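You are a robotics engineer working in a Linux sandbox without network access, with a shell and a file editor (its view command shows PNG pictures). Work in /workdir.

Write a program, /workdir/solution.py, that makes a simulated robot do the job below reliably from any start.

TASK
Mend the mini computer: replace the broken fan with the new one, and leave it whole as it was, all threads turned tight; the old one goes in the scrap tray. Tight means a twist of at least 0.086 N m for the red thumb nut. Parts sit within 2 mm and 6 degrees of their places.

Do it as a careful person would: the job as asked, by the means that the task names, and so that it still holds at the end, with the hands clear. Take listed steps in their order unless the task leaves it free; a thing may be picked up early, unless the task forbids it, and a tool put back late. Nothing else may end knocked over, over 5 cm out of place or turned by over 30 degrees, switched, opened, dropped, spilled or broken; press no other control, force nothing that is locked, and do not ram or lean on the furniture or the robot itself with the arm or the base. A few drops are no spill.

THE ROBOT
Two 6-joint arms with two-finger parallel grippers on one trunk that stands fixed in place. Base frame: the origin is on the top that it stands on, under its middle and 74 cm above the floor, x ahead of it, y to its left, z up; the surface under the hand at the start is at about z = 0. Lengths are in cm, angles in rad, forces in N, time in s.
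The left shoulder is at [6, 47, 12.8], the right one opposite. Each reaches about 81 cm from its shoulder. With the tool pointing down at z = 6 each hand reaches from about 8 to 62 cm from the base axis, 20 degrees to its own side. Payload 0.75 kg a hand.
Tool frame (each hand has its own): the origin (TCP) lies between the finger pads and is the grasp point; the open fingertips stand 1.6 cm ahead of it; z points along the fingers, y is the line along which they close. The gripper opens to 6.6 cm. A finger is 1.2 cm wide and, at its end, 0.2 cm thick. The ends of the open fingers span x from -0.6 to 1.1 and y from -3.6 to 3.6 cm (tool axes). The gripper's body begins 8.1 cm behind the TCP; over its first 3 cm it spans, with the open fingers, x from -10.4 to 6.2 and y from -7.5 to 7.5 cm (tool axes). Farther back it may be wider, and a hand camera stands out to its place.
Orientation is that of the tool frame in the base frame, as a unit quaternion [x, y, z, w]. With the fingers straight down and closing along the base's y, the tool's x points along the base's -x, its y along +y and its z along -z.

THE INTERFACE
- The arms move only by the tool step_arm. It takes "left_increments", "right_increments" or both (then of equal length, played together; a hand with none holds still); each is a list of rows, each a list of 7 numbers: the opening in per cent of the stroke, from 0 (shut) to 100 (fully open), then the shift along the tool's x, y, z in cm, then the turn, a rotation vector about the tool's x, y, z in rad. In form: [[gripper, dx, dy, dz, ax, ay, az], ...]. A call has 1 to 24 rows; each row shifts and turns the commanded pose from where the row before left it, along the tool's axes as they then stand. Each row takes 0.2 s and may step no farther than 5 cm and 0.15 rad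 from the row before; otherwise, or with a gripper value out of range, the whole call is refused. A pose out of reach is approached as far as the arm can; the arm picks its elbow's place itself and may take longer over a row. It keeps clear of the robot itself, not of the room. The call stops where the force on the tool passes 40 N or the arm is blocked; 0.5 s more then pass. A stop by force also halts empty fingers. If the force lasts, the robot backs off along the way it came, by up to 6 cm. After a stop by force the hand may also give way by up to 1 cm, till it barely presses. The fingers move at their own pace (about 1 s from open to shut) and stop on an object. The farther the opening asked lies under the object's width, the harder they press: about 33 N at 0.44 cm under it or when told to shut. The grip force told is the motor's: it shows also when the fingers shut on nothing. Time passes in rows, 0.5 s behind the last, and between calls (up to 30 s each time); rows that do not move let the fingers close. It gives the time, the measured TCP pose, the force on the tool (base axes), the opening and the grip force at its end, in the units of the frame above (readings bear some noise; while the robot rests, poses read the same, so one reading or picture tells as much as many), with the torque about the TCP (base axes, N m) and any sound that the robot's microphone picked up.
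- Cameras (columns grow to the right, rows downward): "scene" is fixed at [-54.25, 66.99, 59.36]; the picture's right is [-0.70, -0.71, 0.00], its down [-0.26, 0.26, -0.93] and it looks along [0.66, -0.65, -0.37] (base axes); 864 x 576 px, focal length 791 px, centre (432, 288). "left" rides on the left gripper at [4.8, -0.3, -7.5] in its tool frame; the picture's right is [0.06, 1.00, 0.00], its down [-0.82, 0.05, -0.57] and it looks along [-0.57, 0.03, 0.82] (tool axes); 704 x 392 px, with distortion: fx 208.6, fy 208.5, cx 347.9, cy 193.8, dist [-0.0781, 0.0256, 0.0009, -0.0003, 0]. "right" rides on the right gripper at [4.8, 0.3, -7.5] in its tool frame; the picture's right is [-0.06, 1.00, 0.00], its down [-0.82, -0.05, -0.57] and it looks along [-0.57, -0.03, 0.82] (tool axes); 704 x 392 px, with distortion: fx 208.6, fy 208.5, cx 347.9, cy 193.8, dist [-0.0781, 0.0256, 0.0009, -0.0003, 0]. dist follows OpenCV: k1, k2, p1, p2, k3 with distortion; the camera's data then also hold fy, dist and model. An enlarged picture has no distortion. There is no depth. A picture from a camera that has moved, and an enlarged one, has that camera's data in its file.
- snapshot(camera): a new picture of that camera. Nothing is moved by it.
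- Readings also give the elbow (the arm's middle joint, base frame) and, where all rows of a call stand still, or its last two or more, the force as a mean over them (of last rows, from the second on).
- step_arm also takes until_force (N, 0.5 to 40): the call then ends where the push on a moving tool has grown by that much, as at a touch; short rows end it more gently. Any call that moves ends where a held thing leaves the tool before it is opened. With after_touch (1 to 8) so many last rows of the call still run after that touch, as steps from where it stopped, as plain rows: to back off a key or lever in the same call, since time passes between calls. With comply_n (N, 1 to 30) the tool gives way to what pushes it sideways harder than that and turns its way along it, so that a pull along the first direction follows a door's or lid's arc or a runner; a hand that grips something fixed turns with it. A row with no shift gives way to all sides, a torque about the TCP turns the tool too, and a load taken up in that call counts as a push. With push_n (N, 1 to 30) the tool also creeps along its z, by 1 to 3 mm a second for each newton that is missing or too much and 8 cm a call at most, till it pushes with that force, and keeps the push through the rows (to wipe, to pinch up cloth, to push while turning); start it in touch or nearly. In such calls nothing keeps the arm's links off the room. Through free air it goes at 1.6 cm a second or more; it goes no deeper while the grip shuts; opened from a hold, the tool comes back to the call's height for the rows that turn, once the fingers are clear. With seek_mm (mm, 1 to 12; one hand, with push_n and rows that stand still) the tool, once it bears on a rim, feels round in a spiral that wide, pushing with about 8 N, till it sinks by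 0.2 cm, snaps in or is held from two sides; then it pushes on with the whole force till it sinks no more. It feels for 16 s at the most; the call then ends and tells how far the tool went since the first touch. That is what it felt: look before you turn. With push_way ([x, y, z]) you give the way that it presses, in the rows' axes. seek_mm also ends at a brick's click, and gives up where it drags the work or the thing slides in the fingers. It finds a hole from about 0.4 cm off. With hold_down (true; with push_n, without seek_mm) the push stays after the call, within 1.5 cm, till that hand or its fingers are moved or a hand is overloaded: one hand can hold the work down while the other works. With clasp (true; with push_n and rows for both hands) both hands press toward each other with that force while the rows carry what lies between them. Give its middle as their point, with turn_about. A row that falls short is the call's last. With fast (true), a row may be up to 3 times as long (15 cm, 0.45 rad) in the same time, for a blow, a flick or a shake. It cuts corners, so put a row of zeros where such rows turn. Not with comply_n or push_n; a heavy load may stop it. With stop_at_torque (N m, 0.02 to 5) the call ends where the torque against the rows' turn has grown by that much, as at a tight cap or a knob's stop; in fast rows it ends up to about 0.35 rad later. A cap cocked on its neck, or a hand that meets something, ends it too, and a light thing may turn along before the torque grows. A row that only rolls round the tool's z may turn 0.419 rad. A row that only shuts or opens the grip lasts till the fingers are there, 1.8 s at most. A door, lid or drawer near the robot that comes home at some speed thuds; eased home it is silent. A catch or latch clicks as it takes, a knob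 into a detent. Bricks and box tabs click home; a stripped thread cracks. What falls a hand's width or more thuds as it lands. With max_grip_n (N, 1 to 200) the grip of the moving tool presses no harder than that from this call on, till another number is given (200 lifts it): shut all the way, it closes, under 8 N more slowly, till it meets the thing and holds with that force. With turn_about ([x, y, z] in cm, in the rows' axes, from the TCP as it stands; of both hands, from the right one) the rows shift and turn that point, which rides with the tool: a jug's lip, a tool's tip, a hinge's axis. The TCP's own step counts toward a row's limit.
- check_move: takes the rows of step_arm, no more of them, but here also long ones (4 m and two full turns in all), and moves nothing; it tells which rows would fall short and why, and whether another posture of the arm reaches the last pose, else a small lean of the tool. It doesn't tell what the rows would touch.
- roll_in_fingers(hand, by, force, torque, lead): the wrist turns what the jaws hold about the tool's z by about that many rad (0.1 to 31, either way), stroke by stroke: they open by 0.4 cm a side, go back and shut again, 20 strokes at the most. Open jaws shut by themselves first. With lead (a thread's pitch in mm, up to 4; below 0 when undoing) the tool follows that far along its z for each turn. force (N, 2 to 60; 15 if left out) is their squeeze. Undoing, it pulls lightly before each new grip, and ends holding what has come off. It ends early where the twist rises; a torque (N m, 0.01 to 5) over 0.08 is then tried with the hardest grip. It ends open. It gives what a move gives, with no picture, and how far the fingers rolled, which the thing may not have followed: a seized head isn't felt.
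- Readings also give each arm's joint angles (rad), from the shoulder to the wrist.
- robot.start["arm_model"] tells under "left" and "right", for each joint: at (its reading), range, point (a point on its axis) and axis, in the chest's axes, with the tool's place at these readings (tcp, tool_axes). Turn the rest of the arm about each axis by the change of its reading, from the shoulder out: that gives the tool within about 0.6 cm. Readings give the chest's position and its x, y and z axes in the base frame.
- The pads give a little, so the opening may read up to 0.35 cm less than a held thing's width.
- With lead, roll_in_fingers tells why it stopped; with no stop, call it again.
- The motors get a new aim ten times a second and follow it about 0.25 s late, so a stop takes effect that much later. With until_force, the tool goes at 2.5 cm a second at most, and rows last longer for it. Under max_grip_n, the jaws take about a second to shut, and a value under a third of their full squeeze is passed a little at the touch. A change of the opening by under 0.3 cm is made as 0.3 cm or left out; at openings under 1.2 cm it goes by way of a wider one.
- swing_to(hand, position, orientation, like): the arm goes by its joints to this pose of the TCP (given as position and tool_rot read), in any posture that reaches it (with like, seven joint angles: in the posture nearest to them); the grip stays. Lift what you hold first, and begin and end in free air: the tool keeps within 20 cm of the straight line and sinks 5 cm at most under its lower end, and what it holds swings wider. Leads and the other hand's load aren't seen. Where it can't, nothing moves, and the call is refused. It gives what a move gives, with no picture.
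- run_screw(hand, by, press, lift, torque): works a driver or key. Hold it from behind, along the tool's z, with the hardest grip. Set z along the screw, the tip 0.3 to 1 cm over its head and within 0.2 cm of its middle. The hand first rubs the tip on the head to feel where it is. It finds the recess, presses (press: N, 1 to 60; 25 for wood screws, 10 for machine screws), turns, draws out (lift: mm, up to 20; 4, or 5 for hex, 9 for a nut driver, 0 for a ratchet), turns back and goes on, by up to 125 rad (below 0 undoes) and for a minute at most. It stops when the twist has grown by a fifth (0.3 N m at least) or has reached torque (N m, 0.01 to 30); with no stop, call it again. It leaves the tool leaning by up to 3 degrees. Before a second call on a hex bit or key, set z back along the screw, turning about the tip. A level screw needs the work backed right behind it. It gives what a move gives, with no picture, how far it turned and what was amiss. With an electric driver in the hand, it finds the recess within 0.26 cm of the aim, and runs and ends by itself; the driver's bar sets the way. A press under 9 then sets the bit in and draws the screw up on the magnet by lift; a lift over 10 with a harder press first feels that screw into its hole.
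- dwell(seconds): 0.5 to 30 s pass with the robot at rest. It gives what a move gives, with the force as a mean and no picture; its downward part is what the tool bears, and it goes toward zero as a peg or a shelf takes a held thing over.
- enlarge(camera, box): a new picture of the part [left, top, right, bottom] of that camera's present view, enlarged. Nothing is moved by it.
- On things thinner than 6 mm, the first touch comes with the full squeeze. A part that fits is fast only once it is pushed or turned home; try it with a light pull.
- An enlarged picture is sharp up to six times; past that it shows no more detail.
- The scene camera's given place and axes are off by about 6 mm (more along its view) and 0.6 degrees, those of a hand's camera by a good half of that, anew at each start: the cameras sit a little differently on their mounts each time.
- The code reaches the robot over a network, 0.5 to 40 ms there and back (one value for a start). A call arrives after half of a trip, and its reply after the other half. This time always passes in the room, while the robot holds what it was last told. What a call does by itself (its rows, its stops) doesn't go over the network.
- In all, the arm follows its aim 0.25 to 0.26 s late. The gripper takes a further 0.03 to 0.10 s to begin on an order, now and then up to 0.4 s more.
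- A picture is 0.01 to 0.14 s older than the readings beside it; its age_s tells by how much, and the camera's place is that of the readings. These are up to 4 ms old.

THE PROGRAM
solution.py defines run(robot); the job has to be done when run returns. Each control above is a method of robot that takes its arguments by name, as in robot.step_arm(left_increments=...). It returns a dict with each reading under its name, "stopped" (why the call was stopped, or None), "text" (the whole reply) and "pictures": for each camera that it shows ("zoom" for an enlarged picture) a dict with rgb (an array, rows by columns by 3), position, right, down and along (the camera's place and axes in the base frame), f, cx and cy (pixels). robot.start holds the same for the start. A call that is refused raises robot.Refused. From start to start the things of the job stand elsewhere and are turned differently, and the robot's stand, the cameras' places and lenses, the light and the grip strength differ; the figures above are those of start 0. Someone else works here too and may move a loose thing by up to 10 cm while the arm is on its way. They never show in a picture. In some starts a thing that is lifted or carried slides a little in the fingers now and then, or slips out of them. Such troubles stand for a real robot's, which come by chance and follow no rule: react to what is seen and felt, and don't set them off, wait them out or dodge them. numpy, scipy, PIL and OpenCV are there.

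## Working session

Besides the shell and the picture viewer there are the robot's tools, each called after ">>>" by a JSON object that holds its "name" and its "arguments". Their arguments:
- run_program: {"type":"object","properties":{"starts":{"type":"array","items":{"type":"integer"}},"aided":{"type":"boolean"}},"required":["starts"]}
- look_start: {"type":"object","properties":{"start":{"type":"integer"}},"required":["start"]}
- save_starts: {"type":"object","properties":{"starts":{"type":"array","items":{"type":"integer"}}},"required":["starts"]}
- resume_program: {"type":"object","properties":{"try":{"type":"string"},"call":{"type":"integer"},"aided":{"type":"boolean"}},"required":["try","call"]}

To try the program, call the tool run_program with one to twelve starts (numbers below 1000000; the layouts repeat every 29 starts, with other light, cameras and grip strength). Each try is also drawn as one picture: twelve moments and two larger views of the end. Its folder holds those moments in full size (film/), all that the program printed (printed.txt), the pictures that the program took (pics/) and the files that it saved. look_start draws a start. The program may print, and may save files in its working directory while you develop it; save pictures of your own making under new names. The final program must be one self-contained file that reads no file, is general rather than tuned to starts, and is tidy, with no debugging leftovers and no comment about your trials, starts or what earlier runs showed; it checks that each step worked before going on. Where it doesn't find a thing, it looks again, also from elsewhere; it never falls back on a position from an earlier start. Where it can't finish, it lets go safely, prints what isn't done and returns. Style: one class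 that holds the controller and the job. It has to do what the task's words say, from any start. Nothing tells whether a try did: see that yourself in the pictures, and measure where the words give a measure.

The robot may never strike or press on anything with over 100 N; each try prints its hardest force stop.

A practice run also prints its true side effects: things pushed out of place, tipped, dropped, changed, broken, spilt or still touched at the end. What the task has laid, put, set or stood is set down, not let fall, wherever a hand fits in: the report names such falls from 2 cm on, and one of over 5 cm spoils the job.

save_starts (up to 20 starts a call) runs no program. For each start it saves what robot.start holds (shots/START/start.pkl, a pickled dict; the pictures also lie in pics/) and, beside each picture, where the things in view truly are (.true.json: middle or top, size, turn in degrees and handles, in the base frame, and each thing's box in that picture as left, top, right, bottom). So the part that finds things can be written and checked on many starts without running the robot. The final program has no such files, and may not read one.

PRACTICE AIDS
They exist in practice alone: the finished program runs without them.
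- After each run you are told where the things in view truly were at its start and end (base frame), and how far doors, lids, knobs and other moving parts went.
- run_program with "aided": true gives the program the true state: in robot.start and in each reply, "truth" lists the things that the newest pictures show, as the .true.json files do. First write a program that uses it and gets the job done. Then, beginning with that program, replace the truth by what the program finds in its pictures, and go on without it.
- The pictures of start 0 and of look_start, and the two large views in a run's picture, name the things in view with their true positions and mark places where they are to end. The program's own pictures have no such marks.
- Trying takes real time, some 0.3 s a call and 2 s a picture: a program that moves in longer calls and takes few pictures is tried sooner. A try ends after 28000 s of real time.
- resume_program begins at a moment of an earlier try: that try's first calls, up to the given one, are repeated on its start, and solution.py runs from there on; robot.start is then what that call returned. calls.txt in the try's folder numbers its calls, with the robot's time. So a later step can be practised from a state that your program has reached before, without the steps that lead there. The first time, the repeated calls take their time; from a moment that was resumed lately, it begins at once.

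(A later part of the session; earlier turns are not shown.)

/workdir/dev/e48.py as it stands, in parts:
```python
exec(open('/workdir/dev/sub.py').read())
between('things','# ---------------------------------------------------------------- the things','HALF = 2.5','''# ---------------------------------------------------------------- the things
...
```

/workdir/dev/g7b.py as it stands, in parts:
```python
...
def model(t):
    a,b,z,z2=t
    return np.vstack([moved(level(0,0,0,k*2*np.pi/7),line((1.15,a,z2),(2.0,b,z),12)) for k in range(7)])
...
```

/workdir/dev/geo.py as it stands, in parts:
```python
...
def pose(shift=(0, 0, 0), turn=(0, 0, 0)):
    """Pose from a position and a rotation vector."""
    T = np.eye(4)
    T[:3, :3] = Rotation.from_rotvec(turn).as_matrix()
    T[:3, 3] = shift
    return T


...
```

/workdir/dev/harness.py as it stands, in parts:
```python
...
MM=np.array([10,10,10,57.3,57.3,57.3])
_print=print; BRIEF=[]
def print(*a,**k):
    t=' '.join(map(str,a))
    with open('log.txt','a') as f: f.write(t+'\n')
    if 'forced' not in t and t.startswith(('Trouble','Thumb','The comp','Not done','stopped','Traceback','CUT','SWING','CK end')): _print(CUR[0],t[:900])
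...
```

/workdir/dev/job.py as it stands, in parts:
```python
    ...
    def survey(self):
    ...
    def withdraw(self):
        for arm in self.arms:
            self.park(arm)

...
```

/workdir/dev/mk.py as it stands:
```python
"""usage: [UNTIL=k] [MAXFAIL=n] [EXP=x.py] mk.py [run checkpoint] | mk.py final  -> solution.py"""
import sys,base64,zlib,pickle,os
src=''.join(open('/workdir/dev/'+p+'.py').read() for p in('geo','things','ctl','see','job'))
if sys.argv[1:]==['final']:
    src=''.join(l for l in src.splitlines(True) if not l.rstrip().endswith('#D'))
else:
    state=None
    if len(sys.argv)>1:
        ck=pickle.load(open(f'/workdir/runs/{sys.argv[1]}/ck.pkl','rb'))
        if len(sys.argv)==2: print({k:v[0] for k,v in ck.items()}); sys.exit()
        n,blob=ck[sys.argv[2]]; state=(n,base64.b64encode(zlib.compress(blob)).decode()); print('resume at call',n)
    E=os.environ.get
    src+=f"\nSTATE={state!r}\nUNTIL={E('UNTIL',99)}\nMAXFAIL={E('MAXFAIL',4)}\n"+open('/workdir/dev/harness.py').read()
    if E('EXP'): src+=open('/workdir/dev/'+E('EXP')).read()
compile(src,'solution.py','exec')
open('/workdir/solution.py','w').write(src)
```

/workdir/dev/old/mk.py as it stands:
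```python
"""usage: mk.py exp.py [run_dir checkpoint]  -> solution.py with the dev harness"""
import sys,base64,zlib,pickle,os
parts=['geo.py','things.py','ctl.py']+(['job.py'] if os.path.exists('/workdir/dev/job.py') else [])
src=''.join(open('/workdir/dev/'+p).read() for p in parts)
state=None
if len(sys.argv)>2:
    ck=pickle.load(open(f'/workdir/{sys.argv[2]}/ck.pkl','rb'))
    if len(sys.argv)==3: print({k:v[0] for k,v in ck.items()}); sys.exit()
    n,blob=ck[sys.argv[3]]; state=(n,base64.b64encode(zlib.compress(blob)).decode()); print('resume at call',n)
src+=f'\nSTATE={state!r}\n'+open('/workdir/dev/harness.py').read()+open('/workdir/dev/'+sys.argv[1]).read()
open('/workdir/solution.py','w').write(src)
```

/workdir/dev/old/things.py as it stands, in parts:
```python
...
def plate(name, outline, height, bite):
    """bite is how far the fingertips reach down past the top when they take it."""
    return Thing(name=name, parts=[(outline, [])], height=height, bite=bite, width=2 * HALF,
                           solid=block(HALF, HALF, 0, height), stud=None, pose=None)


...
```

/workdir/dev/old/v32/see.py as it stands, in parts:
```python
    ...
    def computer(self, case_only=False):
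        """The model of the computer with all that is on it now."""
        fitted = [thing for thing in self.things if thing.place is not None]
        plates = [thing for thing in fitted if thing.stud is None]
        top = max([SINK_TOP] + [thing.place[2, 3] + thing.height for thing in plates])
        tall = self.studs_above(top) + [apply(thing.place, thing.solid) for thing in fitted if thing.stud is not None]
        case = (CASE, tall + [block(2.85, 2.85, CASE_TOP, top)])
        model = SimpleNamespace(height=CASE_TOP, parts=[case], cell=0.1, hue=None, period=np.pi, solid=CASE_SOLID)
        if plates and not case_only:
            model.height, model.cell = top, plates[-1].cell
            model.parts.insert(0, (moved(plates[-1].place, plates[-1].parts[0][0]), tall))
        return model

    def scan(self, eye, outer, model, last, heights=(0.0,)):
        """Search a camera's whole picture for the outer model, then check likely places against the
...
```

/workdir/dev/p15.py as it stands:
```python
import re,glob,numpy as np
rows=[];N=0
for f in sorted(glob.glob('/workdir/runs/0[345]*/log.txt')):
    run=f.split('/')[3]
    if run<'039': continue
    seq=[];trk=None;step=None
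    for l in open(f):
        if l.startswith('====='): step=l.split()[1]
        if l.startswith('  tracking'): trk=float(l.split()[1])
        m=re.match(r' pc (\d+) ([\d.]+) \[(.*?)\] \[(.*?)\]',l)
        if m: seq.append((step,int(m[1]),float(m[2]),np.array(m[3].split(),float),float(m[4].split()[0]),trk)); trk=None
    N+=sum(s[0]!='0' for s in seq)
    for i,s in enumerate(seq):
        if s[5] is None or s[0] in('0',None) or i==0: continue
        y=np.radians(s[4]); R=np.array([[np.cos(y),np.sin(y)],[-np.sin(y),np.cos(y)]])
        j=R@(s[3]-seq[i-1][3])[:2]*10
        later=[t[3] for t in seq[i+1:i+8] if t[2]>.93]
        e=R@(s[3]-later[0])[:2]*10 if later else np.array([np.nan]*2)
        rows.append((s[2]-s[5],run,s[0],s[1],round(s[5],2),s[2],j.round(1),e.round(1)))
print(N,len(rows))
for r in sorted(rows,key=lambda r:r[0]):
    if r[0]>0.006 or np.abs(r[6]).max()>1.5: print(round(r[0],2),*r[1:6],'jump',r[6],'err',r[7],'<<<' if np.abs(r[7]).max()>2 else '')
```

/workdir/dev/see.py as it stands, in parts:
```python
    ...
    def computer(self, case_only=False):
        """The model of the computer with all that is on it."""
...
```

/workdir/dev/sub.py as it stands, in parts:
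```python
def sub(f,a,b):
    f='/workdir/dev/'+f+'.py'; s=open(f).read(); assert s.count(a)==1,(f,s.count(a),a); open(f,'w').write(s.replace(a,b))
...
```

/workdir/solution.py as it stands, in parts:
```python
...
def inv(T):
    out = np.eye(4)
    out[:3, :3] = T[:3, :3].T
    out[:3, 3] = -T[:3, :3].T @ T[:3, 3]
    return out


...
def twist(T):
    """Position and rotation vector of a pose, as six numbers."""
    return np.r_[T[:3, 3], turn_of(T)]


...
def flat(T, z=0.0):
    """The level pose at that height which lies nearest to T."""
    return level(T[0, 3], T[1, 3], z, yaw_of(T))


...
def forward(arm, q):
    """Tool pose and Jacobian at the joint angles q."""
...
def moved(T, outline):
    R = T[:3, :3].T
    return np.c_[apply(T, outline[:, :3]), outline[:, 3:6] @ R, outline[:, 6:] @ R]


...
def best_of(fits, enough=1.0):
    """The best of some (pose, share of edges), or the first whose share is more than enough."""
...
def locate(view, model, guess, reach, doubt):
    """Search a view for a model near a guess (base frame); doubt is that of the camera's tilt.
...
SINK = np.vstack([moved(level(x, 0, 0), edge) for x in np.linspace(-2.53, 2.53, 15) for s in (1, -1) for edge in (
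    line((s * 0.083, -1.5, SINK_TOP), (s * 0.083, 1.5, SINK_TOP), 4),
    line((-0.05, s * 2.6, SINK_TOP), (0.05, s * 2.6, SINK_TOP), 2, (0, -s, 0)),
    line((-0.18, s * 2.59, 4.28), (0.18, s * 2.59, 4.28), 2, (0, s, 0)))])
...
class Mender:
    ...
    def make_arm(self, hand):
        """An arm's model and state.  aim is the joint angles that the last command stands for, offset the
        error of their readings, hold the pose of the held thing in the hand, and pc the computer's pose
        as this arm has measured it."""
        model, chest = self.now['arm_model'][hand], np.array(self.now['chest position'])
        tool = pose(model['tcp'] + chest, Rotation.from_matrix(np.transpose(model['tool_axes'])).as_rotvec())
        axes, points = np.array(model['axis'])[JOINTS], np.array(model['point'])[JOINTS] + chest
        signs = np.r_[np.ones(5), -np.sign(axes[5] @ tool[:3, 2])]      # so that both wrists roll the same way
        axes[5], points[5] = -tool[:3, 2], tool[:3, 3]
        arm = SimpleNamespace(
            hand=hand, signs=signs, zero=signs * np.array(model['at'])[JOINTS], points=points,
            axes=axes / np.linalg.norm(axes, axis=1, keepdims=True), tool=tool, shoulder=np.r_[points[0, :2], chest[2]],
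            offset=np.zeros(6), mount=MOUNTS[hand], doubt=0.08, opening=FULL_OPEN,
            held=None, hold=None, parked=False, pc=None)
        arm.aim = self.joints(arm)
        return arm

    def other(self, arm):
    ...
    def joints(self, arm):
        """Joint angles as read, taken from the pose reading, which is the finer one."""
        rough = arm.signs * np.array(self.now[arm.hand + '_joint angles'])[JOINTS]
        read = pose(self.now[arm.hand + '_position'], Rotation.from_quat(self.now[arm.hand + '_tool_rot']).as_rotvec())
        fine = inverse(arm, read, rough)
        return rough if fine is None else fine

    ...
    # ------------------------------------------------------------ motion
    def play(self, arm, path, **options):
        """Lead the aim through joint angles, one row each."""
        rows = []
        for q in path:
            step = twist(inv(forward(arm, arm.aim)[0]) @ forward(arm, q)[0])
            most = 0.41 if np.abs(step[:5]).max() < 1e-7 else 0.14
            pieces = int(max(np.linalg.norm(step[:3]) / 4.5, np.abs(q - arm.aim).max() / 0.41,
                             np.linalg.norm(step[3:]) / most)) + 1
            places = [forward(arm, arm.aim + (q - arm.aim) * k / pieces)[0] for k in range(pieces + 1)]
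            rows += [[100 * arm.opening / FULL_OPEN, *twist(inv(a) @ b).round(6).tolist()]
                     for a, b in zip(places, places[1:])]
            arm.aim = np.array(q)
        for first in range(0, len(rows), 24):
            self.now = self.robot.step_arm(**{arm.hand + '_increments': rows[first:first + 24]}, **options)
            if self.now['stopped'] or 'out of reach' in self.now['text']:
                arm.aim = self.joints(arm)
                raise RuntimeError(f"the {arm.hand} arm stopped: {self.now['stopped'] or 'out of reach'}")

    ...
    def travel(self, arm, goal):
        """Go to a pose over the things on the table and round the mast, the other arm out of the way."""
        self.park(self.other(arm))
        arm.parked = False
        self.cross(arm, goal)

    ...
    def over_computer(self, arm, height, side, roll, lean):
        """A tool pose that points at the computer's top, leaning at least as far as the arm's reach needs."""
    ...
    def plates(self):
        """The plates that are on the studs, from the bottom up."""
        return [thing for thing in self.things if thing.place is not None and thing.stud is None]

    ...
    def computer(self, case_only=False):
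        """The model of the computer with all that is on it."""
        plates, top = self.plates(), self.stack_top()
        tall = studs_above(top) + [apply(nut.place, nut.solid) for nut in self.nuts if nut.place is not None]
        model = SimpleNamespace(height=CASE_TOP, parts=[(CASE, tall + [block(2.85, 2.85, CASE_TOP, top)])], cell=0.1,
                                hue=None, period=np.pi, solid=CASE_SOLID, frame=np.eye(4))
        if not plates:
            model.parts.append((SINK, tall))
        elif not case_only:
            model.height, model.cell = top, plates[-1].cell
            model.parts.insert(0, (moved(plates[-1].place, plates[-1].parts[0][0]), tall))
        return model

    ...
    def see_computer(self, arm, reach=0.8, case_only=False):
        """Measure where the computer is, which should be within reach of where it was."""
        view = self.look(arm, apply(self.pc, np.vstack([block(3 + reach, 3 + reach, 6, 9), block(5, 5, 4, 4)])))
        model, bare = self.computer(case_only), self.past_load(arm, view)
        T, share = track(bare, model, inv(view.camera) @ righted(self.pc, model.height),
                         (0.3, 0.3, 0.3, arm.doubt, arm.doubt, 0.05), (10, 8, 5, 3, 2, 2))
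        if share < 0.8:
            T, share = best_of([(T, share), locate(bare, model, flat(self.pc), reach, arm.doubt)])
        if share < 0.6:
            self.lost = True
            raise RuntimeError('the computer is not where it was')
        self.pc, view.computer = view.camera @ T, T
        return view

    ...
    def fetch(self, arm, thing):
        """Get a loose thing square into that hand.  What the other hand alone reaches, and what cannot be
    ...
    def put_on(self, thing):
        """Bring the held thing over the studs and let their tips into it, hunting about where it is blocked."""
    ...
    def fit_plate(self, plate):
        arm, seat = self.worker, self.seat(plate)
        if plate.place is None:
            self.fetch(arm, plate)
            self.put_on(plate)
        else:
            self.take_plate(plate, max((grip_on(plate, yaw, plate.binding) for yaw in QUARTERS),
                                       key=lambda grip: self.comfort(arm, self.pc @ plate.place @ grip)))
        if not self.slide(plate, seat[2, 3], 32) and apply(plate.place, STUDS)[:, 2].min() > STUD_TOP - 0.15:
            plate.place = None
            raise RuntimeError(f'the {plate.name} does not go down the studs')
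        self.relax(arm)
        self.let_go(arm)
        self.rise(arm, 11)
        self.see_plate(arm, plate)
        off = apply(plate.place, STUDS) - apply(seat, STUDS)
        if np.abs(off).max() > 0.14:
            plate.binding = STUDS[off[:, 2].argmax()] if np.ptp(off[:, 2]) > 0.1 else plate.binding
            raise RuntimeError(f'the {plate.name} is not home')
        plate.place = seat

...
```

```bash
cd /workdir && cat dev/sub.py && cat > /tmp/e.py <<'E'
exec(open('/workdir/dev/sub.py').read())
sub('see',"""        if not plates:
            model.parts.append((SINK, tall))
        elif not case_only:
            model.height, model.cell = top, plates[-1].cell
            model.parts.insert(0, (moved(plates[-1].place, plates[-1].parts[0][0]), tall))
""","""        if plates and not case_only:
            model.height, model.cell = top, plates[-1].cell
            model.parts.insert(0, (moved(plates[-1].place, plates[-1].parts[0][0]), tall))
        elif not case_only:
            model.parts.append((SINK, tall))
""")
sub('see','''        """Measure where the computer is, which should be within reach of where it was."""
''','''        """Measure where the computer is, which should be within reach of where it was.  A search can slip
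        along parallel edges, so its result counts only if it is clearly better than the fit at the old place."""
''')
sub('see',"""            T, share = best_of([(T, share), locate(bare, model, flat(self.pc), reach, arm.doubt)])
""","""            found = locate(bare, model, flat(self.pc), reach, arm.doubt)
            T, share = found if share < 0.6 or found[1] > share + 0.14 else (T, share)
""")
sub('job',"""        if plate.place is None:
            self.fetch(arm, plate)
            self.put_on(plate)
""","""        if not self.plates():                 # the heat sink's fins look alike, and a load hides the case's ends
            self.travel(arm, self.over_computer(arm, 16, 0, 0, 0))
            self.see_computer(arm, 6.0, case_only=True)
        if plate.place is None:
            self.fetch(arm, plate)
            self.put_on(plate)
""")
sub('ctl','''        rows = []
        for q in path:
            step = twist(inv(forward(arm, arm.aim)[0]) @ forward(arm, q)[0])
''','''        rows, aim = [], arm.aim
        for q in path:
            step = twist(inv(forward(arm, aim)[0]) @ forward(arm, q)[0])
''')
sub('ctl',"np.abs(q - arm.aim).max() / 0.41,","np.abs(q - aim).max() / 0.41,")
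sub('ctl',"[forward(arm, arm.aim + (q - arm.aim) * k / pieces)[0] for k","[forward(arm, aim + (q - aim) * k / pieces)[0] for k")
sub('ctl',"""            arm.aim = np.array(q)
        for first""","""            aim = np.array(q)
        for first""")
sub('ctl',"""**options)
            if self.now['stopped'] or 'out of reach' in self.now['text']:
""","""**options)
            arm.aim = self.joints(arm)        # where the aim stays if the rest is cut short
            if self.now['stopped'] or 'out of reach' in self.now['text']:
""")
sub('ctl',"""                arm.aim = self.joints(arm)
                raise RuntimeError(f"the {arm.hand} arm stopped: {self.now['stopped'] or 'out of reach'}")
""","""                raise RuntimeError(self.now['stopped'] or f'the {arm.hand} arm does not reach its place')
        arm.aim = aim
""")
E
python3 /tmp/e.py && diff <(cat dev/old/v49/{ctl,see,job}.py) <(cat dev/{ctl,see,job}.py)
python3 dev/mk.py 042_start33 6
```

```text
def sub(f,a,b):
    f='/workdir/dev/'+f+'.py'; s=open(f).read(); assert s.count(a)==1,(f,s.count(a),a); open(f,'w').write(s.replace(a,b))
def between(f,a,b,new):
    f='/workdir/dev/'+f+'.py'; s=open(f).read(); i=s.index(a); j=s.index(b,i) if b else len(s); open(f,'w').write(s[:i]+new+s[j:])
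84c84
<         rows = []
---
>         rows, aim = [], arm.aim
86c86
<             step = twist(inv(forward(arm, arm.aim)[0]) @ forward(arm, q)[0])
---
>             step = twist(inv(forward(arm, aim)[0]) @ forward(arm, q)[0])
88c88
<             pieces = int(max(np.linalg.norm(step[:3]) / 4.5, np.abs(q - arm.aim).max() / 0.41,
---
>             pieces = int(max(np.linalg.norm(step[:3]) / 4.5, np.abs(q - aim).max() / 0.41,
90c90
<             places = [forward(arm, arm.aim + (q - arm.aim) * k / pieces)[0] for k in range(pieces + 1)]
---
>             places = [forward(arm, aim + (q - aim) * k / pieces)[0] for k in range(pieces + 1)]
93c93
<             arm.aim = np.array(q)
---
>             aim = np.array(q)
95a96
>             arm.aim = self.joints(arm)        # where the aim stays if the rest is cut short
98,99c99,100
<                 arm.aim = self.joints(arm)
<                 raise RuntimeError(f"the {arm.hand} arm stopped: {self.now['stopped'] or 'out of reach'}")
---
>                 raise RuntimeError(self.now['stopped'] or f'the {arm.hand} arm does not reach its place')
>         arm.aim = aim
416,418c417
<         if not plates:
<             model.parts.append((SINK, tall))
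<         elif not case_only:
---
>         if plates and not case_only:
420a420,421
>         elif not case_only:
>             model.parts.append((SINK, tall))
525c526,527
<         """Measure where the computer is, which should be within reach of where it was."""
---
>         """Measure where the computer is, which should be within reach of where it was.  A search can slip
>         along parallel edges, so its result counts only if it is clearly better than the fit at the old place."""
532c534,535
<             T, share = best_of([(T, share), locate(bare, model, flat(self.pc), reach, arm.doubt)])
---
>             found = locate(bare, model, flat(self.pc), reach, arm.doubt)
>             T, share = found if share < 0.6 or found[1] > share + 0.14 else (T, share)
1040a1044,1046
>         if not self.plates():                 # the heat sink's fins look alike, and a load hides the case's ends
>             self.travel(arm, self.over_computer(arm, 16, 0, 0, 0))
>             self.see_computer(arm, 6.0, case_only=True)
resume at call 385
```

```bash
cd /workdir && cat > dev/p16.py <<'E'
import re,glob,numpy as np
rows=[]
for f in sorted(glob.glob('/workdir/runs/0[345]*/log.txt')):
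    run=f.split('/')[3]
    if run<'039': continue
    trk=None;step=None
    for l in open(f):
        if l.startswith('====='): step=l.split()[1]
        if l.startswith('  tracking'): trk=float(l.split()[1])
        m=re.match(r' pc (\d+) ([\d.]+) \[(.*?)\] \[(.*?)\]',l)
        if m:
            if step=='0' and trk is not None: rows.append((round(trk,2),float(m[2]),run,int(m[1])))
            trk=None
print(len(rows)); print(sorted(r for r in rows if r[0]>0.5))
E
python3 dev/p16.py
```

```text
96
[(0.51, 0.97, '042_start66', 11), (0.51, 0.99, '042_start98', 14), (0.52, 0.94, '048_start5', 13), (0.52, 0.96, '039_start36', 11), (0.52, 0.98, '039_start41', 3), (0.52, 0.99, '051_start22', 11), (0.53, 0.96, '042_start57', 11), (0.54, 0.94, '039_start39', 9), (0.55, 0.93, '042_start64', 3), (0.55, 0.99, '048_start22', 11), (0.57, 0.98, '042_start37', 4)]
```

```bash
cd /workdir && cat > dev/z9.py <<'E'

def exp(m):
    m.survey()
    arm=m.worker; true=m.pc.copy()
    places=[t.place for t in m.things]
    for dx,dy in ((0,0),(0.36,0),(-0.72,0),(0,0.5),(1.5,-1)):
        m.pc=true@pose((dx,dy,0))
        m.travel(arm, m.over_computer(arm, 16, 0, 0, 0))
        m.see_computer(arm, 6.0, case_only=True)
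        _print('prior off',dx,dy,'->',(twist(inv(true)@m.pc)*MM).round(1))
    for t in m.things: t.place=None
    _print([len(m.computer(c).parts) for c in (True,False)])
    m.withdraw()
E
EXP=z9.py python3 dev/mk.py
```

```text
(no output)
```

>>> {"name": "run_program", "arguments": {"starts": [225]}}

```text
start 225: the program ran to its end; ended at 125 s after 71 calls; force stops 0; side effects: none; picture: runs/053_start225/film.png
truly, at the start (base frame, cm): mini computer middle [16.2, 8.6, 4.4], turned -122.0 degrees; new fan middle [14.0, -13.8, 0.8], turned -22.0 degrees; dust filter middle [16.2, 8.6, 7.0], turned -122.0 degrees; finger guard middle [16.2, 8.6, 7.5], turned -122.0 degrees; red thumb nut middle [15.6, 11.3, 8.3], turned -122.0 degrees; red thumb nut middle [16.9, 5.8, 8.3], turned -122.0 degrees; broken fan middle [16.2, 8.6, 5.9], turned -122.0 degrees; scrap tray top [22.2, -30.0, 0.4], turned -96.0 degrees; leaflet middle [43.7, 0.3, 13.3], turned -81.0 degrees; scrap tray middle [22.2, -30.0, 1.4], turned -96.0 degrees
truly, at the end (base frame, cm): mini computer middle [16.2, 8.6, 4.4], turned -122.0 degrees; new fan middle [14.0, -13.8, 0.8], turned -22.0 degrees; dust filter middle [16.2, 8.6, 7.0], turned -122.0 degrees; finger guard middle [16.2, 8.6, 7.5], turned -122.0 degrees; red thumb nut middle [15.6, 11.3, 8.3], turned -122.0 degrees; red thumb nut middle [16.9, 5.8, 8.3], turned -122.0 degrees; broken fan middle [16.2, 8.6, 5.9], turned -122.0 degrees; scrap tray top [22.2, -30.0, 0.4], turned -96.0 degrees; scrap tray middle [22.2, -30.0, 1.4], turned -96.0 degrees
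prior off 0 0 -> [ 0.1 -0.1 -0.3 -0.   0.1 -0.1]
prior off 0.36 0 -> [-0.  -0.1 -0.1  0.   0.1  0.1]
prior off -0.72 0 -> [ 0.3  0.2 -0.2  0.   0.1  0. ]
prior off 0 0.5 -> [ 0.4  0.1 -0.3  0.   0.1  0. ]
prior off 1.5 -1 -> [-0.2 -0.  -0.3  0.   0.2 -0. ]
[1, 2]
0 CK end call 71 t 125.3 real 80
```

```bash
cd /workdir && MAXFAIL=24 python3 dev/mk.py && mkdir -p dev/old/v50 && cp dev/{geo,things,ctl,see,job}.py dev/old/v50/ && df -h /workdir | tail -1
```

```text
/dev/vda        252G   15G   67G  19% /
```

>>> {"name": "run_program", "arguments": {"starts": [225,33,44,26,30,25,21,12,36,41,221,226]}}

```text
start 225: the program ran to its end; ended at 1824 s after 842 calls; force stops 0; side effects: none; picture: runs/054_start225/film.png
truly, at the start (base frame, cm): mini computer middle [16.2, 8.6, 4.4], turned -122.0 degrees; new fan middle [14.0, -13.8, 0.8], turned -22.0 degrees; dust filter middle [16.2, 8.6, 7.0], turned -122.0 degrees; finger guard middle [16.2, 8.6, 7.5], turned -122.0 degrees; red thumb nut middle [15.6, 11.3, 8.3], turned -122.0 degrees; red thumb nut middle [16.9, 5.8, 8.3], turned -122.0 degrees; broken fan middle [16.2, 8.6, 5.9], turned -122.0 degrees; scrap tray top [22.2, -30.0, 0.4], turned -96.0 degrees; leaflet middle [43.7, 0.3, 13.3], turned -81.0 degrees; scrap tray middle [22.2, -30.0, 1.4], turned -96.0 degrees
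truly, at the end (base frame, cm): mini computer middle [16.2, 8.6, 4.4], turned -122.0 degrees; new fan middle [16.2, 8.6, 5.9], turned -122.0 degrees; dust filter middle [16.2, 8.6, 7.0], turned -122.0 degrees; finger guard middle [16.2, 8.6, 7.5], turned -122.0 degrees; red thumb nut middle [15.6, 11.3, 8.3], turned -133.0 degrees; red thumb nut middle [16.8, 5.8, 8.3], turned -133.0 degrees; broken fan middle [22.4, -29.7, 1.2], turned 174.0 degrees; scrap tray top [22.2, -30.0, 0.4], turned -96.0 degrees; scrap tray middle [22.2, -30.0, 1.4], turned -96.0 degrees
6 Trouble: the new fan is not where it was
9 Thumb nut tightened to about 0.23 N m.
10 Thumb nut tightened to about 0.18 N m.
11 The computer is mended.
11 CK end call 842 t 1823.5 real 1626

start 33: the program ran to its end; ended at 2365 s after 983 calls; force stops 0; side effects: none; picture: runs/054_start33/film.png
truly, at the start (base frame, cm): mini computer middle [33.2, 4.8, 4.4], turned -96.0 degrees; new fan middle [10.4, -16.8, 0.8], turned -59.0 degrees; dust filter middle [33.2, 4.8, 7.0], turned -96.0 degrees; finger guard middle [33.2, 4.8, 7.5], turned -96.0 degrees; red thumb nut middle [31.5, 7.0, 8.3], turned -96.0 degrees; red thumb nut middle [35.0, 2.6, 8.3], turned -96.0 degrees; broken fan middle [33.2, 4.8, 5.9], turned -96.0 degrees; scrap tray top [16.4, -0.9, 0.4], turned 23.0 degrees; leaflet middle [54.2, 10.1, 13.3], turned -84.0 degrees; scrap tray middle [16.4, -0.9, 1.4], turned 23.0 degrees
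truly, at the end (base frame, cm): mini computer middle [33.6, 4.4, 4.4], turned -98.0 degrees; new fan middle [33.6, 4.4, 5.9], turned -98.0 degrees; dust filter middle [33.6, 4.4, 7.0], turned -98.0 degrees; finger guard middle [33.6, 4.3, 7.5], turned -98.0 degrees; red thumb nut middle [31.9, 6.6, 8.3], turned -120.0 degrees; red thumb nut middle [35.3, 2.1, 8.3], turned -172.0 degrees; broken fan middle [16.4, -1.0, 1.2], turned -157.0 degrees; scrap tray top [16.4, -0.9, 0.4], turned 23.0 degrees; leaflet middle [54.2, 10.1, 13.3], turned -84.0 degrees
6 Trouble: the new fan is not where it was
6 CUT None ["left hand out of reach, approached as far as the arm can: row 1 (row 1: the arm would meet the robot's body; short by 0.7 cm and 0.035 rad)"]
6 Trouble: the left arm does not reach its place
6 CUT None ["left hand out of reach, approached as far as the arm can: row 1 (row 1: the arm would meet the robot's body; short by 0.3 cm and 0.017 rad)"]
6 Trouble: the left arm does not reach its place
6 CUT None ["left hand out of reach, approached as far as the arm can: row 1 (row 1: the arm would meet the robot's body; short by 0.3 cm and 0.017 rad)"]
6 Trouble: the left arm does not reach its place
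6 CUT None ["left hand out of reach, approached as far as the arm can: row 1 (row 1: the arm would meet the robot's body; short by 1.3 cm and 0.052 rad)"]
6 Trouble: the left arm does not reach its place
9 Thumb nut tightened to about 0.21 N m.
10 CUT stopped in row 7 (left hand): the held thing left the tool; the commanded pose is now the measured one []
10 Trouble: stopped in row 7 (left hand): the held thing left the tool; the commanded pose is now the measured one
10 Thumb nut tightened to about 0.19 N m.
11 The computer is mended.
11 CK end call 983 t 2364.5 real 1948

start 44: the program ran to its end; ended at 2096 s after 858 calls; force stops 0; side effects: none; picture: runs/054_start44/film.png
truly, at the start (base frame, cm): mini computer middle [28.5, 8.7, 4.4], turned -45.0 degrees; new fan middle [32.5, -10.4, 0.8], turned 98.0 degrees; dust filter middle [28.5, 8.7, 7.0], turned -45.0 degrees; finger guard middle [28.5, 8.7, 7.5], turned -45.0 degrees; red thumb nut middle [25.6, 8.7, 8.3], turned -45.0 degrees; red thumb nut middle [31.3, 8.7, 8.3], turned -45.0 degrees; broken fan middle [28.5, 8.7, 5.9], turned -45.0 degrees; scrap tray top [14.8, -12.6, 0.4], turned 139.0 degrees; leaflet middle [55.2, 2.4, 13.3], turned -90.0 degrees; scrap tray middle [14.8, -12.6, 1.4], turned 139.0 degrees
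truly, at the end (base frame, cm): mini computer middle [28.4, 8.8, 4.4], turned -45.0 degrees; new fan middle [28.4, 8.8, 5.9], turned -45.0 degrees; dust filter middle [28.4, 8.8, 7.0], turned -45.0 degrees; finger guard middle [28.4, 8.7, 7.5], turned -45.0 degrees; red thumb nut middle [25.6, 8.8, 8.3], turned -70.0 degrees; red thumb nut middle [31.2, 8.7, 8.3], turned -61.0 degrees; broken fan middle [14.7, -12.3, 1.2], turned -41.0 degrees; scrap tray top [14.8, -12.6, 0.4], turned 139.0 degrees; scrap tray middle [14.8, -12.6, 1.4], turned 139.0 degrees
9 Thumb nut tightened to about 0.17 N m.
10 Thumb nut tightened to about 0.17 N m.
11 The computer is mended.
11 CK end call 858 t 2095.7 real 1774

start 26: the program ran to its end; ended at 2025 s after 896 calls; force stops 0; side effects: none; picture: runs/054_start26/film.png
truly, at the start (base frame, cm): mini computer middle [14.2, 15.6, 4.4], turned -79.0 degrees; new fan middle [13.2, -8.2, 0.8], turned -170.0 degrees; dust filter middle [14.2, 15.6, 7.0], turned -79.0 degrees; finger guard middle [14.2, 15.6, 7.5], turned -79.0 degrees; red thumb nut middle [11.9, 17.2, 8.3], turned -79.0 degrees; red thumb nut middle [16.6, 14.1, 8.3], turned -79.0 degrees; broken fan middle [14.2, 15.6, 5.9], turned -79.0 degrees; scrap tray middle [20.7, -27.8, 1.4], turned -61.0 degrees; leaflet middle [39.2, 8.7, 13.3], turned -74.0 degrees
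truly, at the end (base frame, cm): mini computer middle [14.2, 15.7, 4.4], turned -78.0 degrees; new fan middle [14.2, 15.7, 5.9], turned -78.0 degrees; dust filter middle [14.2, 15.7, 7.0], turned -78.0 degrees; finger guard middle [14.3, 15.7, 7.5], turned -79.0 degrees; red thumb nut middle [11.9, 17.2, 8.3], turned -158.0 degrees; red thumb nut middle [16.6, 14.1, 8.3], turned -107.0 degrees; broken fan middle [21.6, -27.1, 1.2], turned -60.0 degrees; scrap tray top [20.7, -27.8, 0.4], turned -61.0 degrees; scrap tray middle [20.7, -27.8, 1.4], turned -61.0 degrees; leaflet middle [39.2, 8.7, 13.3], turned -74.0 degrees
4 Trouble: the dust filter binds on the other stud
7 Trouble: the dust filter binds on the other stud
9 Thumb nut tightened to about 0.16 N m.
10 Thumb nut tightened to about 0.18 N m.
11 The computer is mended.
11 CK end call 896 t 2025.4 real 1921

start 30: the program ran to its end; ended at 1808 s after 841 calls; force stops 0; side effects: none; picture: runs/054_start30/film.png
truly, at the start (base frame, cm): mini computer middle [22.3, 14.4, 4.4], turned -45.0 degrees; new fan middle [40.8, 3.9, 0.8], turned 122.0 degrees; dust filter middle [22.3, 14.4, 7.0], turned -45.0 degrees; finger guard middle [22.3, 14.4, 7.5], turned -45.0 degrees; red thumb nut middle [19.4, 14.4, 8.3], turned -45.0 degrees; red thumb nut middle [25.1, 14.4, 8.3], turned -45.0 degrees; broken fan middle [22.3, 14.4, 5.9], turned -45.0 degrees; scrap tray top [27.5, -17.3, 0.4], turned -58.0 degrees; scrap tray middle [27.5, -17.3, 1.4], turned -58.0 degrees; leaflet middle [57.5, 9.4, 13.3], turned -91.0 degrees
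truly, at the end (base frame, cm): mini computer middle [22.2, 14.4, 4.4], turned -45.0 degrees; new fan middle [22.2, 14.4, 5.9], turned -45.0 degrees; dust filter middle [22.2, 14.4, 7.0], turned -46.0 degrees; finger guard middle [22.3, 14.4, 7.5], turned -45.0 degrees; red thumb nut middle [19.4, 14.5, 8.3], turned -67.0 degrees; red thumb nut middle [25.1, 14.4, 8.3], turned -69.0 degrees; broken fan middle [28.3, -16.8, 1.2], turned -58.0 degrees; scrap tray top [27.5, -17.3, 0.4], turned -58.0 degrees; scrap tray middle [27.5, -17.3, 1.4], turned -58.0 degrees
9 Thumb nut tightened to about 0.18 N m.
10 Thumb nut tightened to about 0.21 N m.
11 The computer is mended.
11 CK end call 841 t 1807.7 real 1784

start 25: the program ran to its end; ended at 1739 s after 844 calls; force stops 0; side effects: none; picture: runs/054_start25/film.png
truly, at the start (base frame, cm): mini computer middle [19.0, 13.4, 4.4], turned -85.0 degrees; new fan middle [30.0, -1.8, 0.8], turned -85.0 degrees; dust filter middle [19.0, 13.4, 7.0], turned -85.0 degrees; finger guard middle [19.0, 13.4, 7.5], turned -85.0 degrees; red thumb nut middle [16.8, 15.2, 8.3], turned -85.0 degrees; red thumb nut middle [21.1, 11.5, 8.3], turned -85.0 degrees; broken fan middle [19.0, 13.4, 5.9], turned -85.0 degrees; scrap tray top [13.3, -10.4, 0.4], turned 94.0 degrees
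truly, at the end (base frame, cm): mini computer middle [18.9, 13.5, 4.4], turned -85.0 degrees; new fan middle [18.9, 13.4, 5.9], turned -86.0 degrees; dust filter middle [18.9, 13.5, 7.0], turned -85.0 degrees; finger guard middle [18.9, 13.5, 7.5], turned -85.0 degrees; red thumb nut middle [16.7, 15.3, 8.3], turned -115.0 degrees; red thumb nut middle [21.0, 11.6, 8.3], turned -95.0 degrees; broken fan middle [13.3, -10.1, 1.2], turned -86.0 degrees; scrap tray top [13.3, -10.4, 0.4], turned 94.0 degrees; scrap tray middle [13.3, -10.4, 1.4], turned 94.0 degrees
9 Trouble: the thumb nut is not where it was
9 Thumb nut tightened to about 0.20 N m.
10 Thumb nut tightened to about 0.18 N m.
11 The computer is mended.
11 CK end call 844 t 1739.5 real 1675

start 21: the program ran to its end; ended at 2086 s after 931 calls; force stops 0; side effects: none; picture: runs/054_start21/film.png
truly, at the start (base frame, cm): mini computer middle [20.6, 8.9, 4.4], turned -69.0 degrees; new fan middle [36.0, 6.7, 0.8], turned 86.0 degrees; dust filter middle [20.6, 8.9, 7.0], turned -69.0 degrees; finger guard middle [20.6, 8.9, 7.5], turned -69.0 degrees; red thumb nut middle [18.0, 10.0, 8.3], turned -69.0 degrees; red thumb nut middle [23.2, 7.7, 8.3], turned -69.0 degrees; broken fan middle [20.6, 8.9, 5.9], turned -69.0 degrees; scrap tray top [28.6, -12.4, 0.4], turned 155.0 degrees; scrap tray middle [28.6, -12.4, 1.4], turned 155.0 degrees; leaflet middle [58.7, 16.2, 13.3], turned -85.0 degrees
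truly, at the end (base frame, cm): mini computer middle [20.9, 9.0, 4.4], turned -70.0 degrees; new fan middle [20.9, 9.0, 5.9], turned -70.0 degrees; dust filter middle [20.9, 9.0, 7.0], turned -70.0 degrees; finger guard middle [20.9, 9.0, 7.5], turned -70.0 degrees; red thumb nut middle [18.4, 10.2, 8.3], turned -117.0 degrees; red thumb nut middle [23.5, 7.8, 8.3], turned -119.0 degrees; broken fan middle [29.3, -11.5, 1.2], turned 155.0 degrees; scrap tray top [28.6, -12.4, 0.4], turned 155.0 degrees; scrap tray middle [28.6, -12.4, 1.4], turned 155.0 degrees; leaflet middle [58.7, 16.2, 13.3], turned -85.0 degrees
5 Trouble: the broken fan binds on the other stud
8 Trouble: the finger guard is not where it was
9 Thumb nut tightened to about 0.17 N m.
10 Thumb nut tightened to about 0.22 N m.
11 The computer is mended.
11 CK end call 931 t 2085.9 real 1912

start 12: the program ran to its end; ended at 2131 s after 887 calls; force stops 0; side effects: none; picture: runs/054_start12/film.png
truly, at the start (base frame, cm): mini computer middle [20.4, 10.5, 4.4], turned -138.0 degrees; new fan middle [29.3, -13.4, 0.8], turned -34.0 degrees; dust filter middle [20.4, 10.5, 7.0], turned -138.0 degrees; finger guard middle [20.4, 10.5, 7.5], turned -138.0 degrees; red thumb nut middle [20.5, 13.3, 8.3], turned -138.0 degrees; red thumb nut middle [20.2, 7.7, 8.3], turned -138.0 degrees; broken fan middle [20.4, 10.5, 5.9], turned -138.0 degrees; scrap tray top [15.4, -16.9, 0.4], turned -91.0 degrees; leaflet middle [47.8, -7.6, 13.3], turned -97.0 degrees; scrap tray middle [15.4, -16.9, 1.4], turned -91.0 degrees
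truly, at the end (base frame, cm): mini computer middle [20.1, 11.4, 4.4], turned -138.0 degrees; new fan middle [20.0, 11.4, 5.9], turned -139.0 degrees; dust filter middle [20.0, 11.4, 7.0], turned -140.0 degrees; finger guard middle [20.1, 11.4, 7.5], turned -140.0 degrees; red thumb nut middle [20.2, 14.2, 8.3], turned -130.0 degrees; red thumb nut middle [19.9, 8.5, 8.3], turned 145.0 degrees; broken fan middle [15.5, -16.6, 1.2], turned 179.0 degrees; scrap tray top [15.4, -16.9, 0.4], turned -91.0 degrees; scrap tray middle [15.4, -16.9, 1.4], turned -91.0 degrees; leaflet middle [47.8, -7.6, 13.3], turned -97.0 degrees
9 Thumb nut tightened to about 0.20 N m.
10 Thumb nut tightened to about 0.19 N m.
11 The computer is mended.
11 CK end call 887 t 2131.2 real 1940

start 36: the program ran to its end; ended at 2082 s after 917 calls; force stops 0; side effects: none; picture: runs/054_start36/film.png
truly, at the start (base frame, cm): mini computer middle [23.6, 2.0, 4.4], turned -94.0 degrees; new fan middle [26.8, -26.4, 0.8], turned -27.0 degrees; dust filter middle [23.6, 2.0, 7.0], turned -94.0 degrees; finger guard middle [23.6, 2.0, 7.5], turned -94.0 degrees; red thumb nut middle [21.8, 4.1, 8.3], turned -94.0 degrees; red thumb nut middle [25.5, -0.2, 8.3], turned -94.0 degrees; broken fan middle [23.6, 2.0, 5.9], turned -94.0 degrees; scrap tray top [10.6, -25.0, 0.4], turned -108.0 degrees; leaflet middle [46.5, -2.6, 13.3], turned -79.0 degrees; scrap tray middle [10.6, -25.0, 1.4], turned -108.0 degrees
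truly, at the end (base frame, cm): mini computer middle [23.6, 1.9, 4.4], turned -94.0 degrees; new fan middle [23.6, 1.9, 5.9], turned -94.0 degrees; dust filter middle [23.5, 1.9, 7.0], turned -95.0 degrees; finger guard middle [23.6, 1.9, 7.5], turned -94.0 degrees; red thumb nut middle [21.7, 4.1, 8.3], turned -95.0 degrees; red thumb nut middle [25.4, -0.2, 8.3], turned -167.0 degrees; broken fan middle [10.7, -24.5, 1.2], turned -108.0 degrees; scrap tray top [10.6, -25.0, 0.4], turned -108.0 degrees; scrap tray middle [10.6, -25.0, 1.4], turned -108.0 degrees
7 Trouble: the dust filter is not to be seen in the fingers
9 Thumb nut tightened to about 0.17 N m.
10 Thumb nut tightened to about 0.19 N m.
11 The computer is mended.
11 CK end call 917 t 2081.9 real 1797

start 41: the program ran to its end; ended at 2126 s after 908 calls; force stops 0; side effects: none; picture: runs/054_start41/film.png
truly, at the start (base frame, cm): mini computer middle [20.4, 10.5, 4.4], turned -138.0 degrees; new fan middle [29.3, -13.4, 0.8], turned -34.0 degrees; dust filter middle [20.4, 10.5, 7.0], turned -138.0 degrees; finger guard middle [20.4, 10.5, 7.5], turned -138.0 degrees; red thumb nut middle [20.5, 13.3, 8.3], turned -138.0 degrees; red thumb nut middle [20.2, 7.7, 8.3], turned -138.0 degrees; broken fan middle [20.4, 10.5, 5.9], turned -138.0 degrees; scrap tray top [15.4, -16.9, 0.4], turned -91.0 degrees; leaflet middle [47.8, -7.6, 13.3], turned -97.0 degrees; scrap tray middle [15.4, -16.9, 1.4], turned -91.0 degrees
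truly, at the end (base frame, cm): mini computer middle [20.6, 10.0, 4.4], turned -135.0 degrees; new fan middle [20.6, 10.0, 5.9], turned -135.0 degrees; dust filter middle [20.6, 10.0, 7.0], turned -135.0 degrees; finger guard middle [20.6, 9.9, 7.5], turned -135.0 degrees; red thumb nut middle [20.6, 12.8, 8.3], turned -142.0 degrees; red thumb nut middle [20.6, 7.2, 8.3], turned 166.0 degrees; broken fan middle [15.5, -16.1, 1.2], turned 179.0 degrees; scrap tray top [15.4, -16.9, 0.4], turned -91.0 degrees; scrap tray middle [15.4, -16.9, 1.4], turned -91.0 degrees; leaflet middle [47.8, -7.6, 13.3], turned -97.0 degrees
8 Trouble: the finger guard is not where it was
9 Thumb nut tightened to about 0.19 N m.
10 CUT stopped in row 7 (left hand): the held thing left the tool; the commanded pose is now the measured one []
10 Trouble: stopped in row 7 (left hand): the held thing left the tool; the commanded pose is now the measured one
10 Thumb nut tightened to about 0.18 N m.
11 The computer is mended.
11 CK end call 908 t 2126.2 real 1825

start 221: the program ran to its end; ended at 1704 s after 810 calls; force stops 0; side effects: none; picture: runs/054_start221/film.png
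truly, at the start (base frame, cm): mini computer middle [24.1, 10.7, 4.4], turned -57.0 degrees; new fan middle [14.5, -4.6, 0.8], turned -29.0 degrees; dust filter middle [24.1, 10.7, 7.0], turned -57.0 degrees; finger guard middle [24.1, 10.7, 7.5], turned -57.0 degrees; red thumb nut middle [21.4, 11.3, 8.3], turned -57.0 degrees; red thumb nut middle [26.9, 10.1, 8.3], turned -57.0 degrees; broken fan middle [24.1, 10.7, 5.9], turned -57.0 degrees; scrap tray top [35.3, -12.8, 0.4], turned -32.0 degrees; scrap tray middle [35.3, -12.8, 1.4], turned -32.0 degrees; leaflet middle [59.5, 1.2, 13.3], turned -97.0 degrees
truly, at the end (base frame, cm): mini computer middle [24.0, 10.9, 4.4], turned -58.0 degrees; new fan middle [24.0, 10.9, 5.9], turned -58.0 degrees; dust filter middle [24.0, 10.9, 7.0], turned -58.0 degrees; finger guard middle [24.0, 10.9, 7.5], turned -58.0 degrees; red thumb nut middle [21.3, 11.5, 8.3], turned -77.0 degrees; red thumb nut middle [26.8, 10.3, 8.3], turned -124.0 degrees; broken fan middle [36.0, -12.1, 1.2], turned -123.0 degrees; scrap tray top [35.3, -12.8, 0.4], turned -32.0 degrees; scrap tray middle [35.3, -12.8, 1.4], turned -32.0 degrees
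9 Thumb nut tightened to about 0.17 N m.
10 Thumb nut tightened to about 0.19 N m.
11 The computer is mended.
11 CK end call 810 t 1704.2 real 1591

start 226: the program ran to its end; ended at 1869 s after 824 calls; force stops 0; side effects: none; picture: runs/054_start226/film.png
truly, at the start (base frame, cm): mini computer middle [14.3, 12.0, 4.4], turned -177.0 degrees; new fan middle [-3.5, -14.4, 0.8], turned -10.0 degrees; dust filter middle [14.3, 12.0, 7.0], turned -177.0 degrees; finger guard middle [14.3, 12.0, 7.5], turned -177.0 degrees; red thumb nut middle [16.2, 14.1, 8.3], turned -177.0 degrees; red thumb nut middle [12.4, 9.9, 8.3], turned -177.0 degrees; broken fan middle [14.3, 12.0, 5.9], turned -177.0 degrees; scrap tray top [20.4, -18.3, 0.4], turned -78.0 degrees; leaflet middle [46.2, -12.6, 13.3], turned -83.0 degrees; scrap tray middle [20.4, -18.3, 1.4], turned -78.0 degrees
truly, at the end (base frame, cm): mini computer middle [14.2, 12.0, 4.4], turned -177.0 degrees; new fan middle [14.2, 12.0, 5.9], turned -178.0 degrees; dust filter middle [14.2, 12.0, 7.0], turned -177.0 degrees; finger guard middle [14.3, 12.0, 7.5], turned -177.0 degrees; red thumb nut middle [16.1, 14.1, 8.3], turned -167.0 degrees; red thumb nut middle [12.4, 9.9, 8.3], turned 155.0 degrees; broken fan middle [20.4, -18.1, 1.2], turned -168.0 degrees; scrap tray top [20.4, -18.3, 0.4], turned -78.0 degrees; scrap tray middle [20.4, -18.3, 1.4], turned -78.0 degrees; leaflet middle [46.2, -12.6, 13.3], turned -83.0 degrees
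9 Thumb nut tightened to about 0.22 N m.
10 Thumb nut tightened to about 0.18 N m.
11 The computer is mended.
11 CK end call 824 t 1868.5 real 1681
```

```bash
cd /workdir && md5sum solution.py; sed -i 's/run<.039./run<"054"/' dev/p15.py; python3 dev/p15.py; for r in runs/054_*; do echo $r $(awk '/===== 6/,/===== 7/' $r/log.txt | grep -c dipped) dips, settle-failed $(grep -c "settle failed" $r/log.txt); done
```

```text
075a44ba0e29c38f26aa52d5ea0d45a4  solution.py
1558 17
0.25 054_start41 6 144 0.75 1.0 jump [0.7 0.1] err [-0.4 -0. ] 
0.56 054_start41 10 293 0.29 0.85 jump [2.5 5.4] err [-0.2 -0.3] 
0.65 054_start33 10 298 0.28 0.93 jump [3.5 4.8] err [-0.6  0. ] 
runs/054_start12 1 dips, settle-failed 0
runs/054_start21 1 dips, settle-failed 0
runs/054_start221 1 dips, settle-failed 0
runs/054_start225 1 dips, settle-failed 0
runs/054_start226 1 dips, settle-failed 0
runs/054_start25 1 dips, settle-failed 0
runs/054_start26 1 dips, settle-failed 0
runs/054_start30 1 dips, settle-failed 0
runs/054_start33 1 dips, settle-failed 0
runs/054_start36 1 dips, settle-failed 0
runs/054_start41 1 dips, settle-failed 0
runs/054_start44 1 dips, settle-failed 0
```

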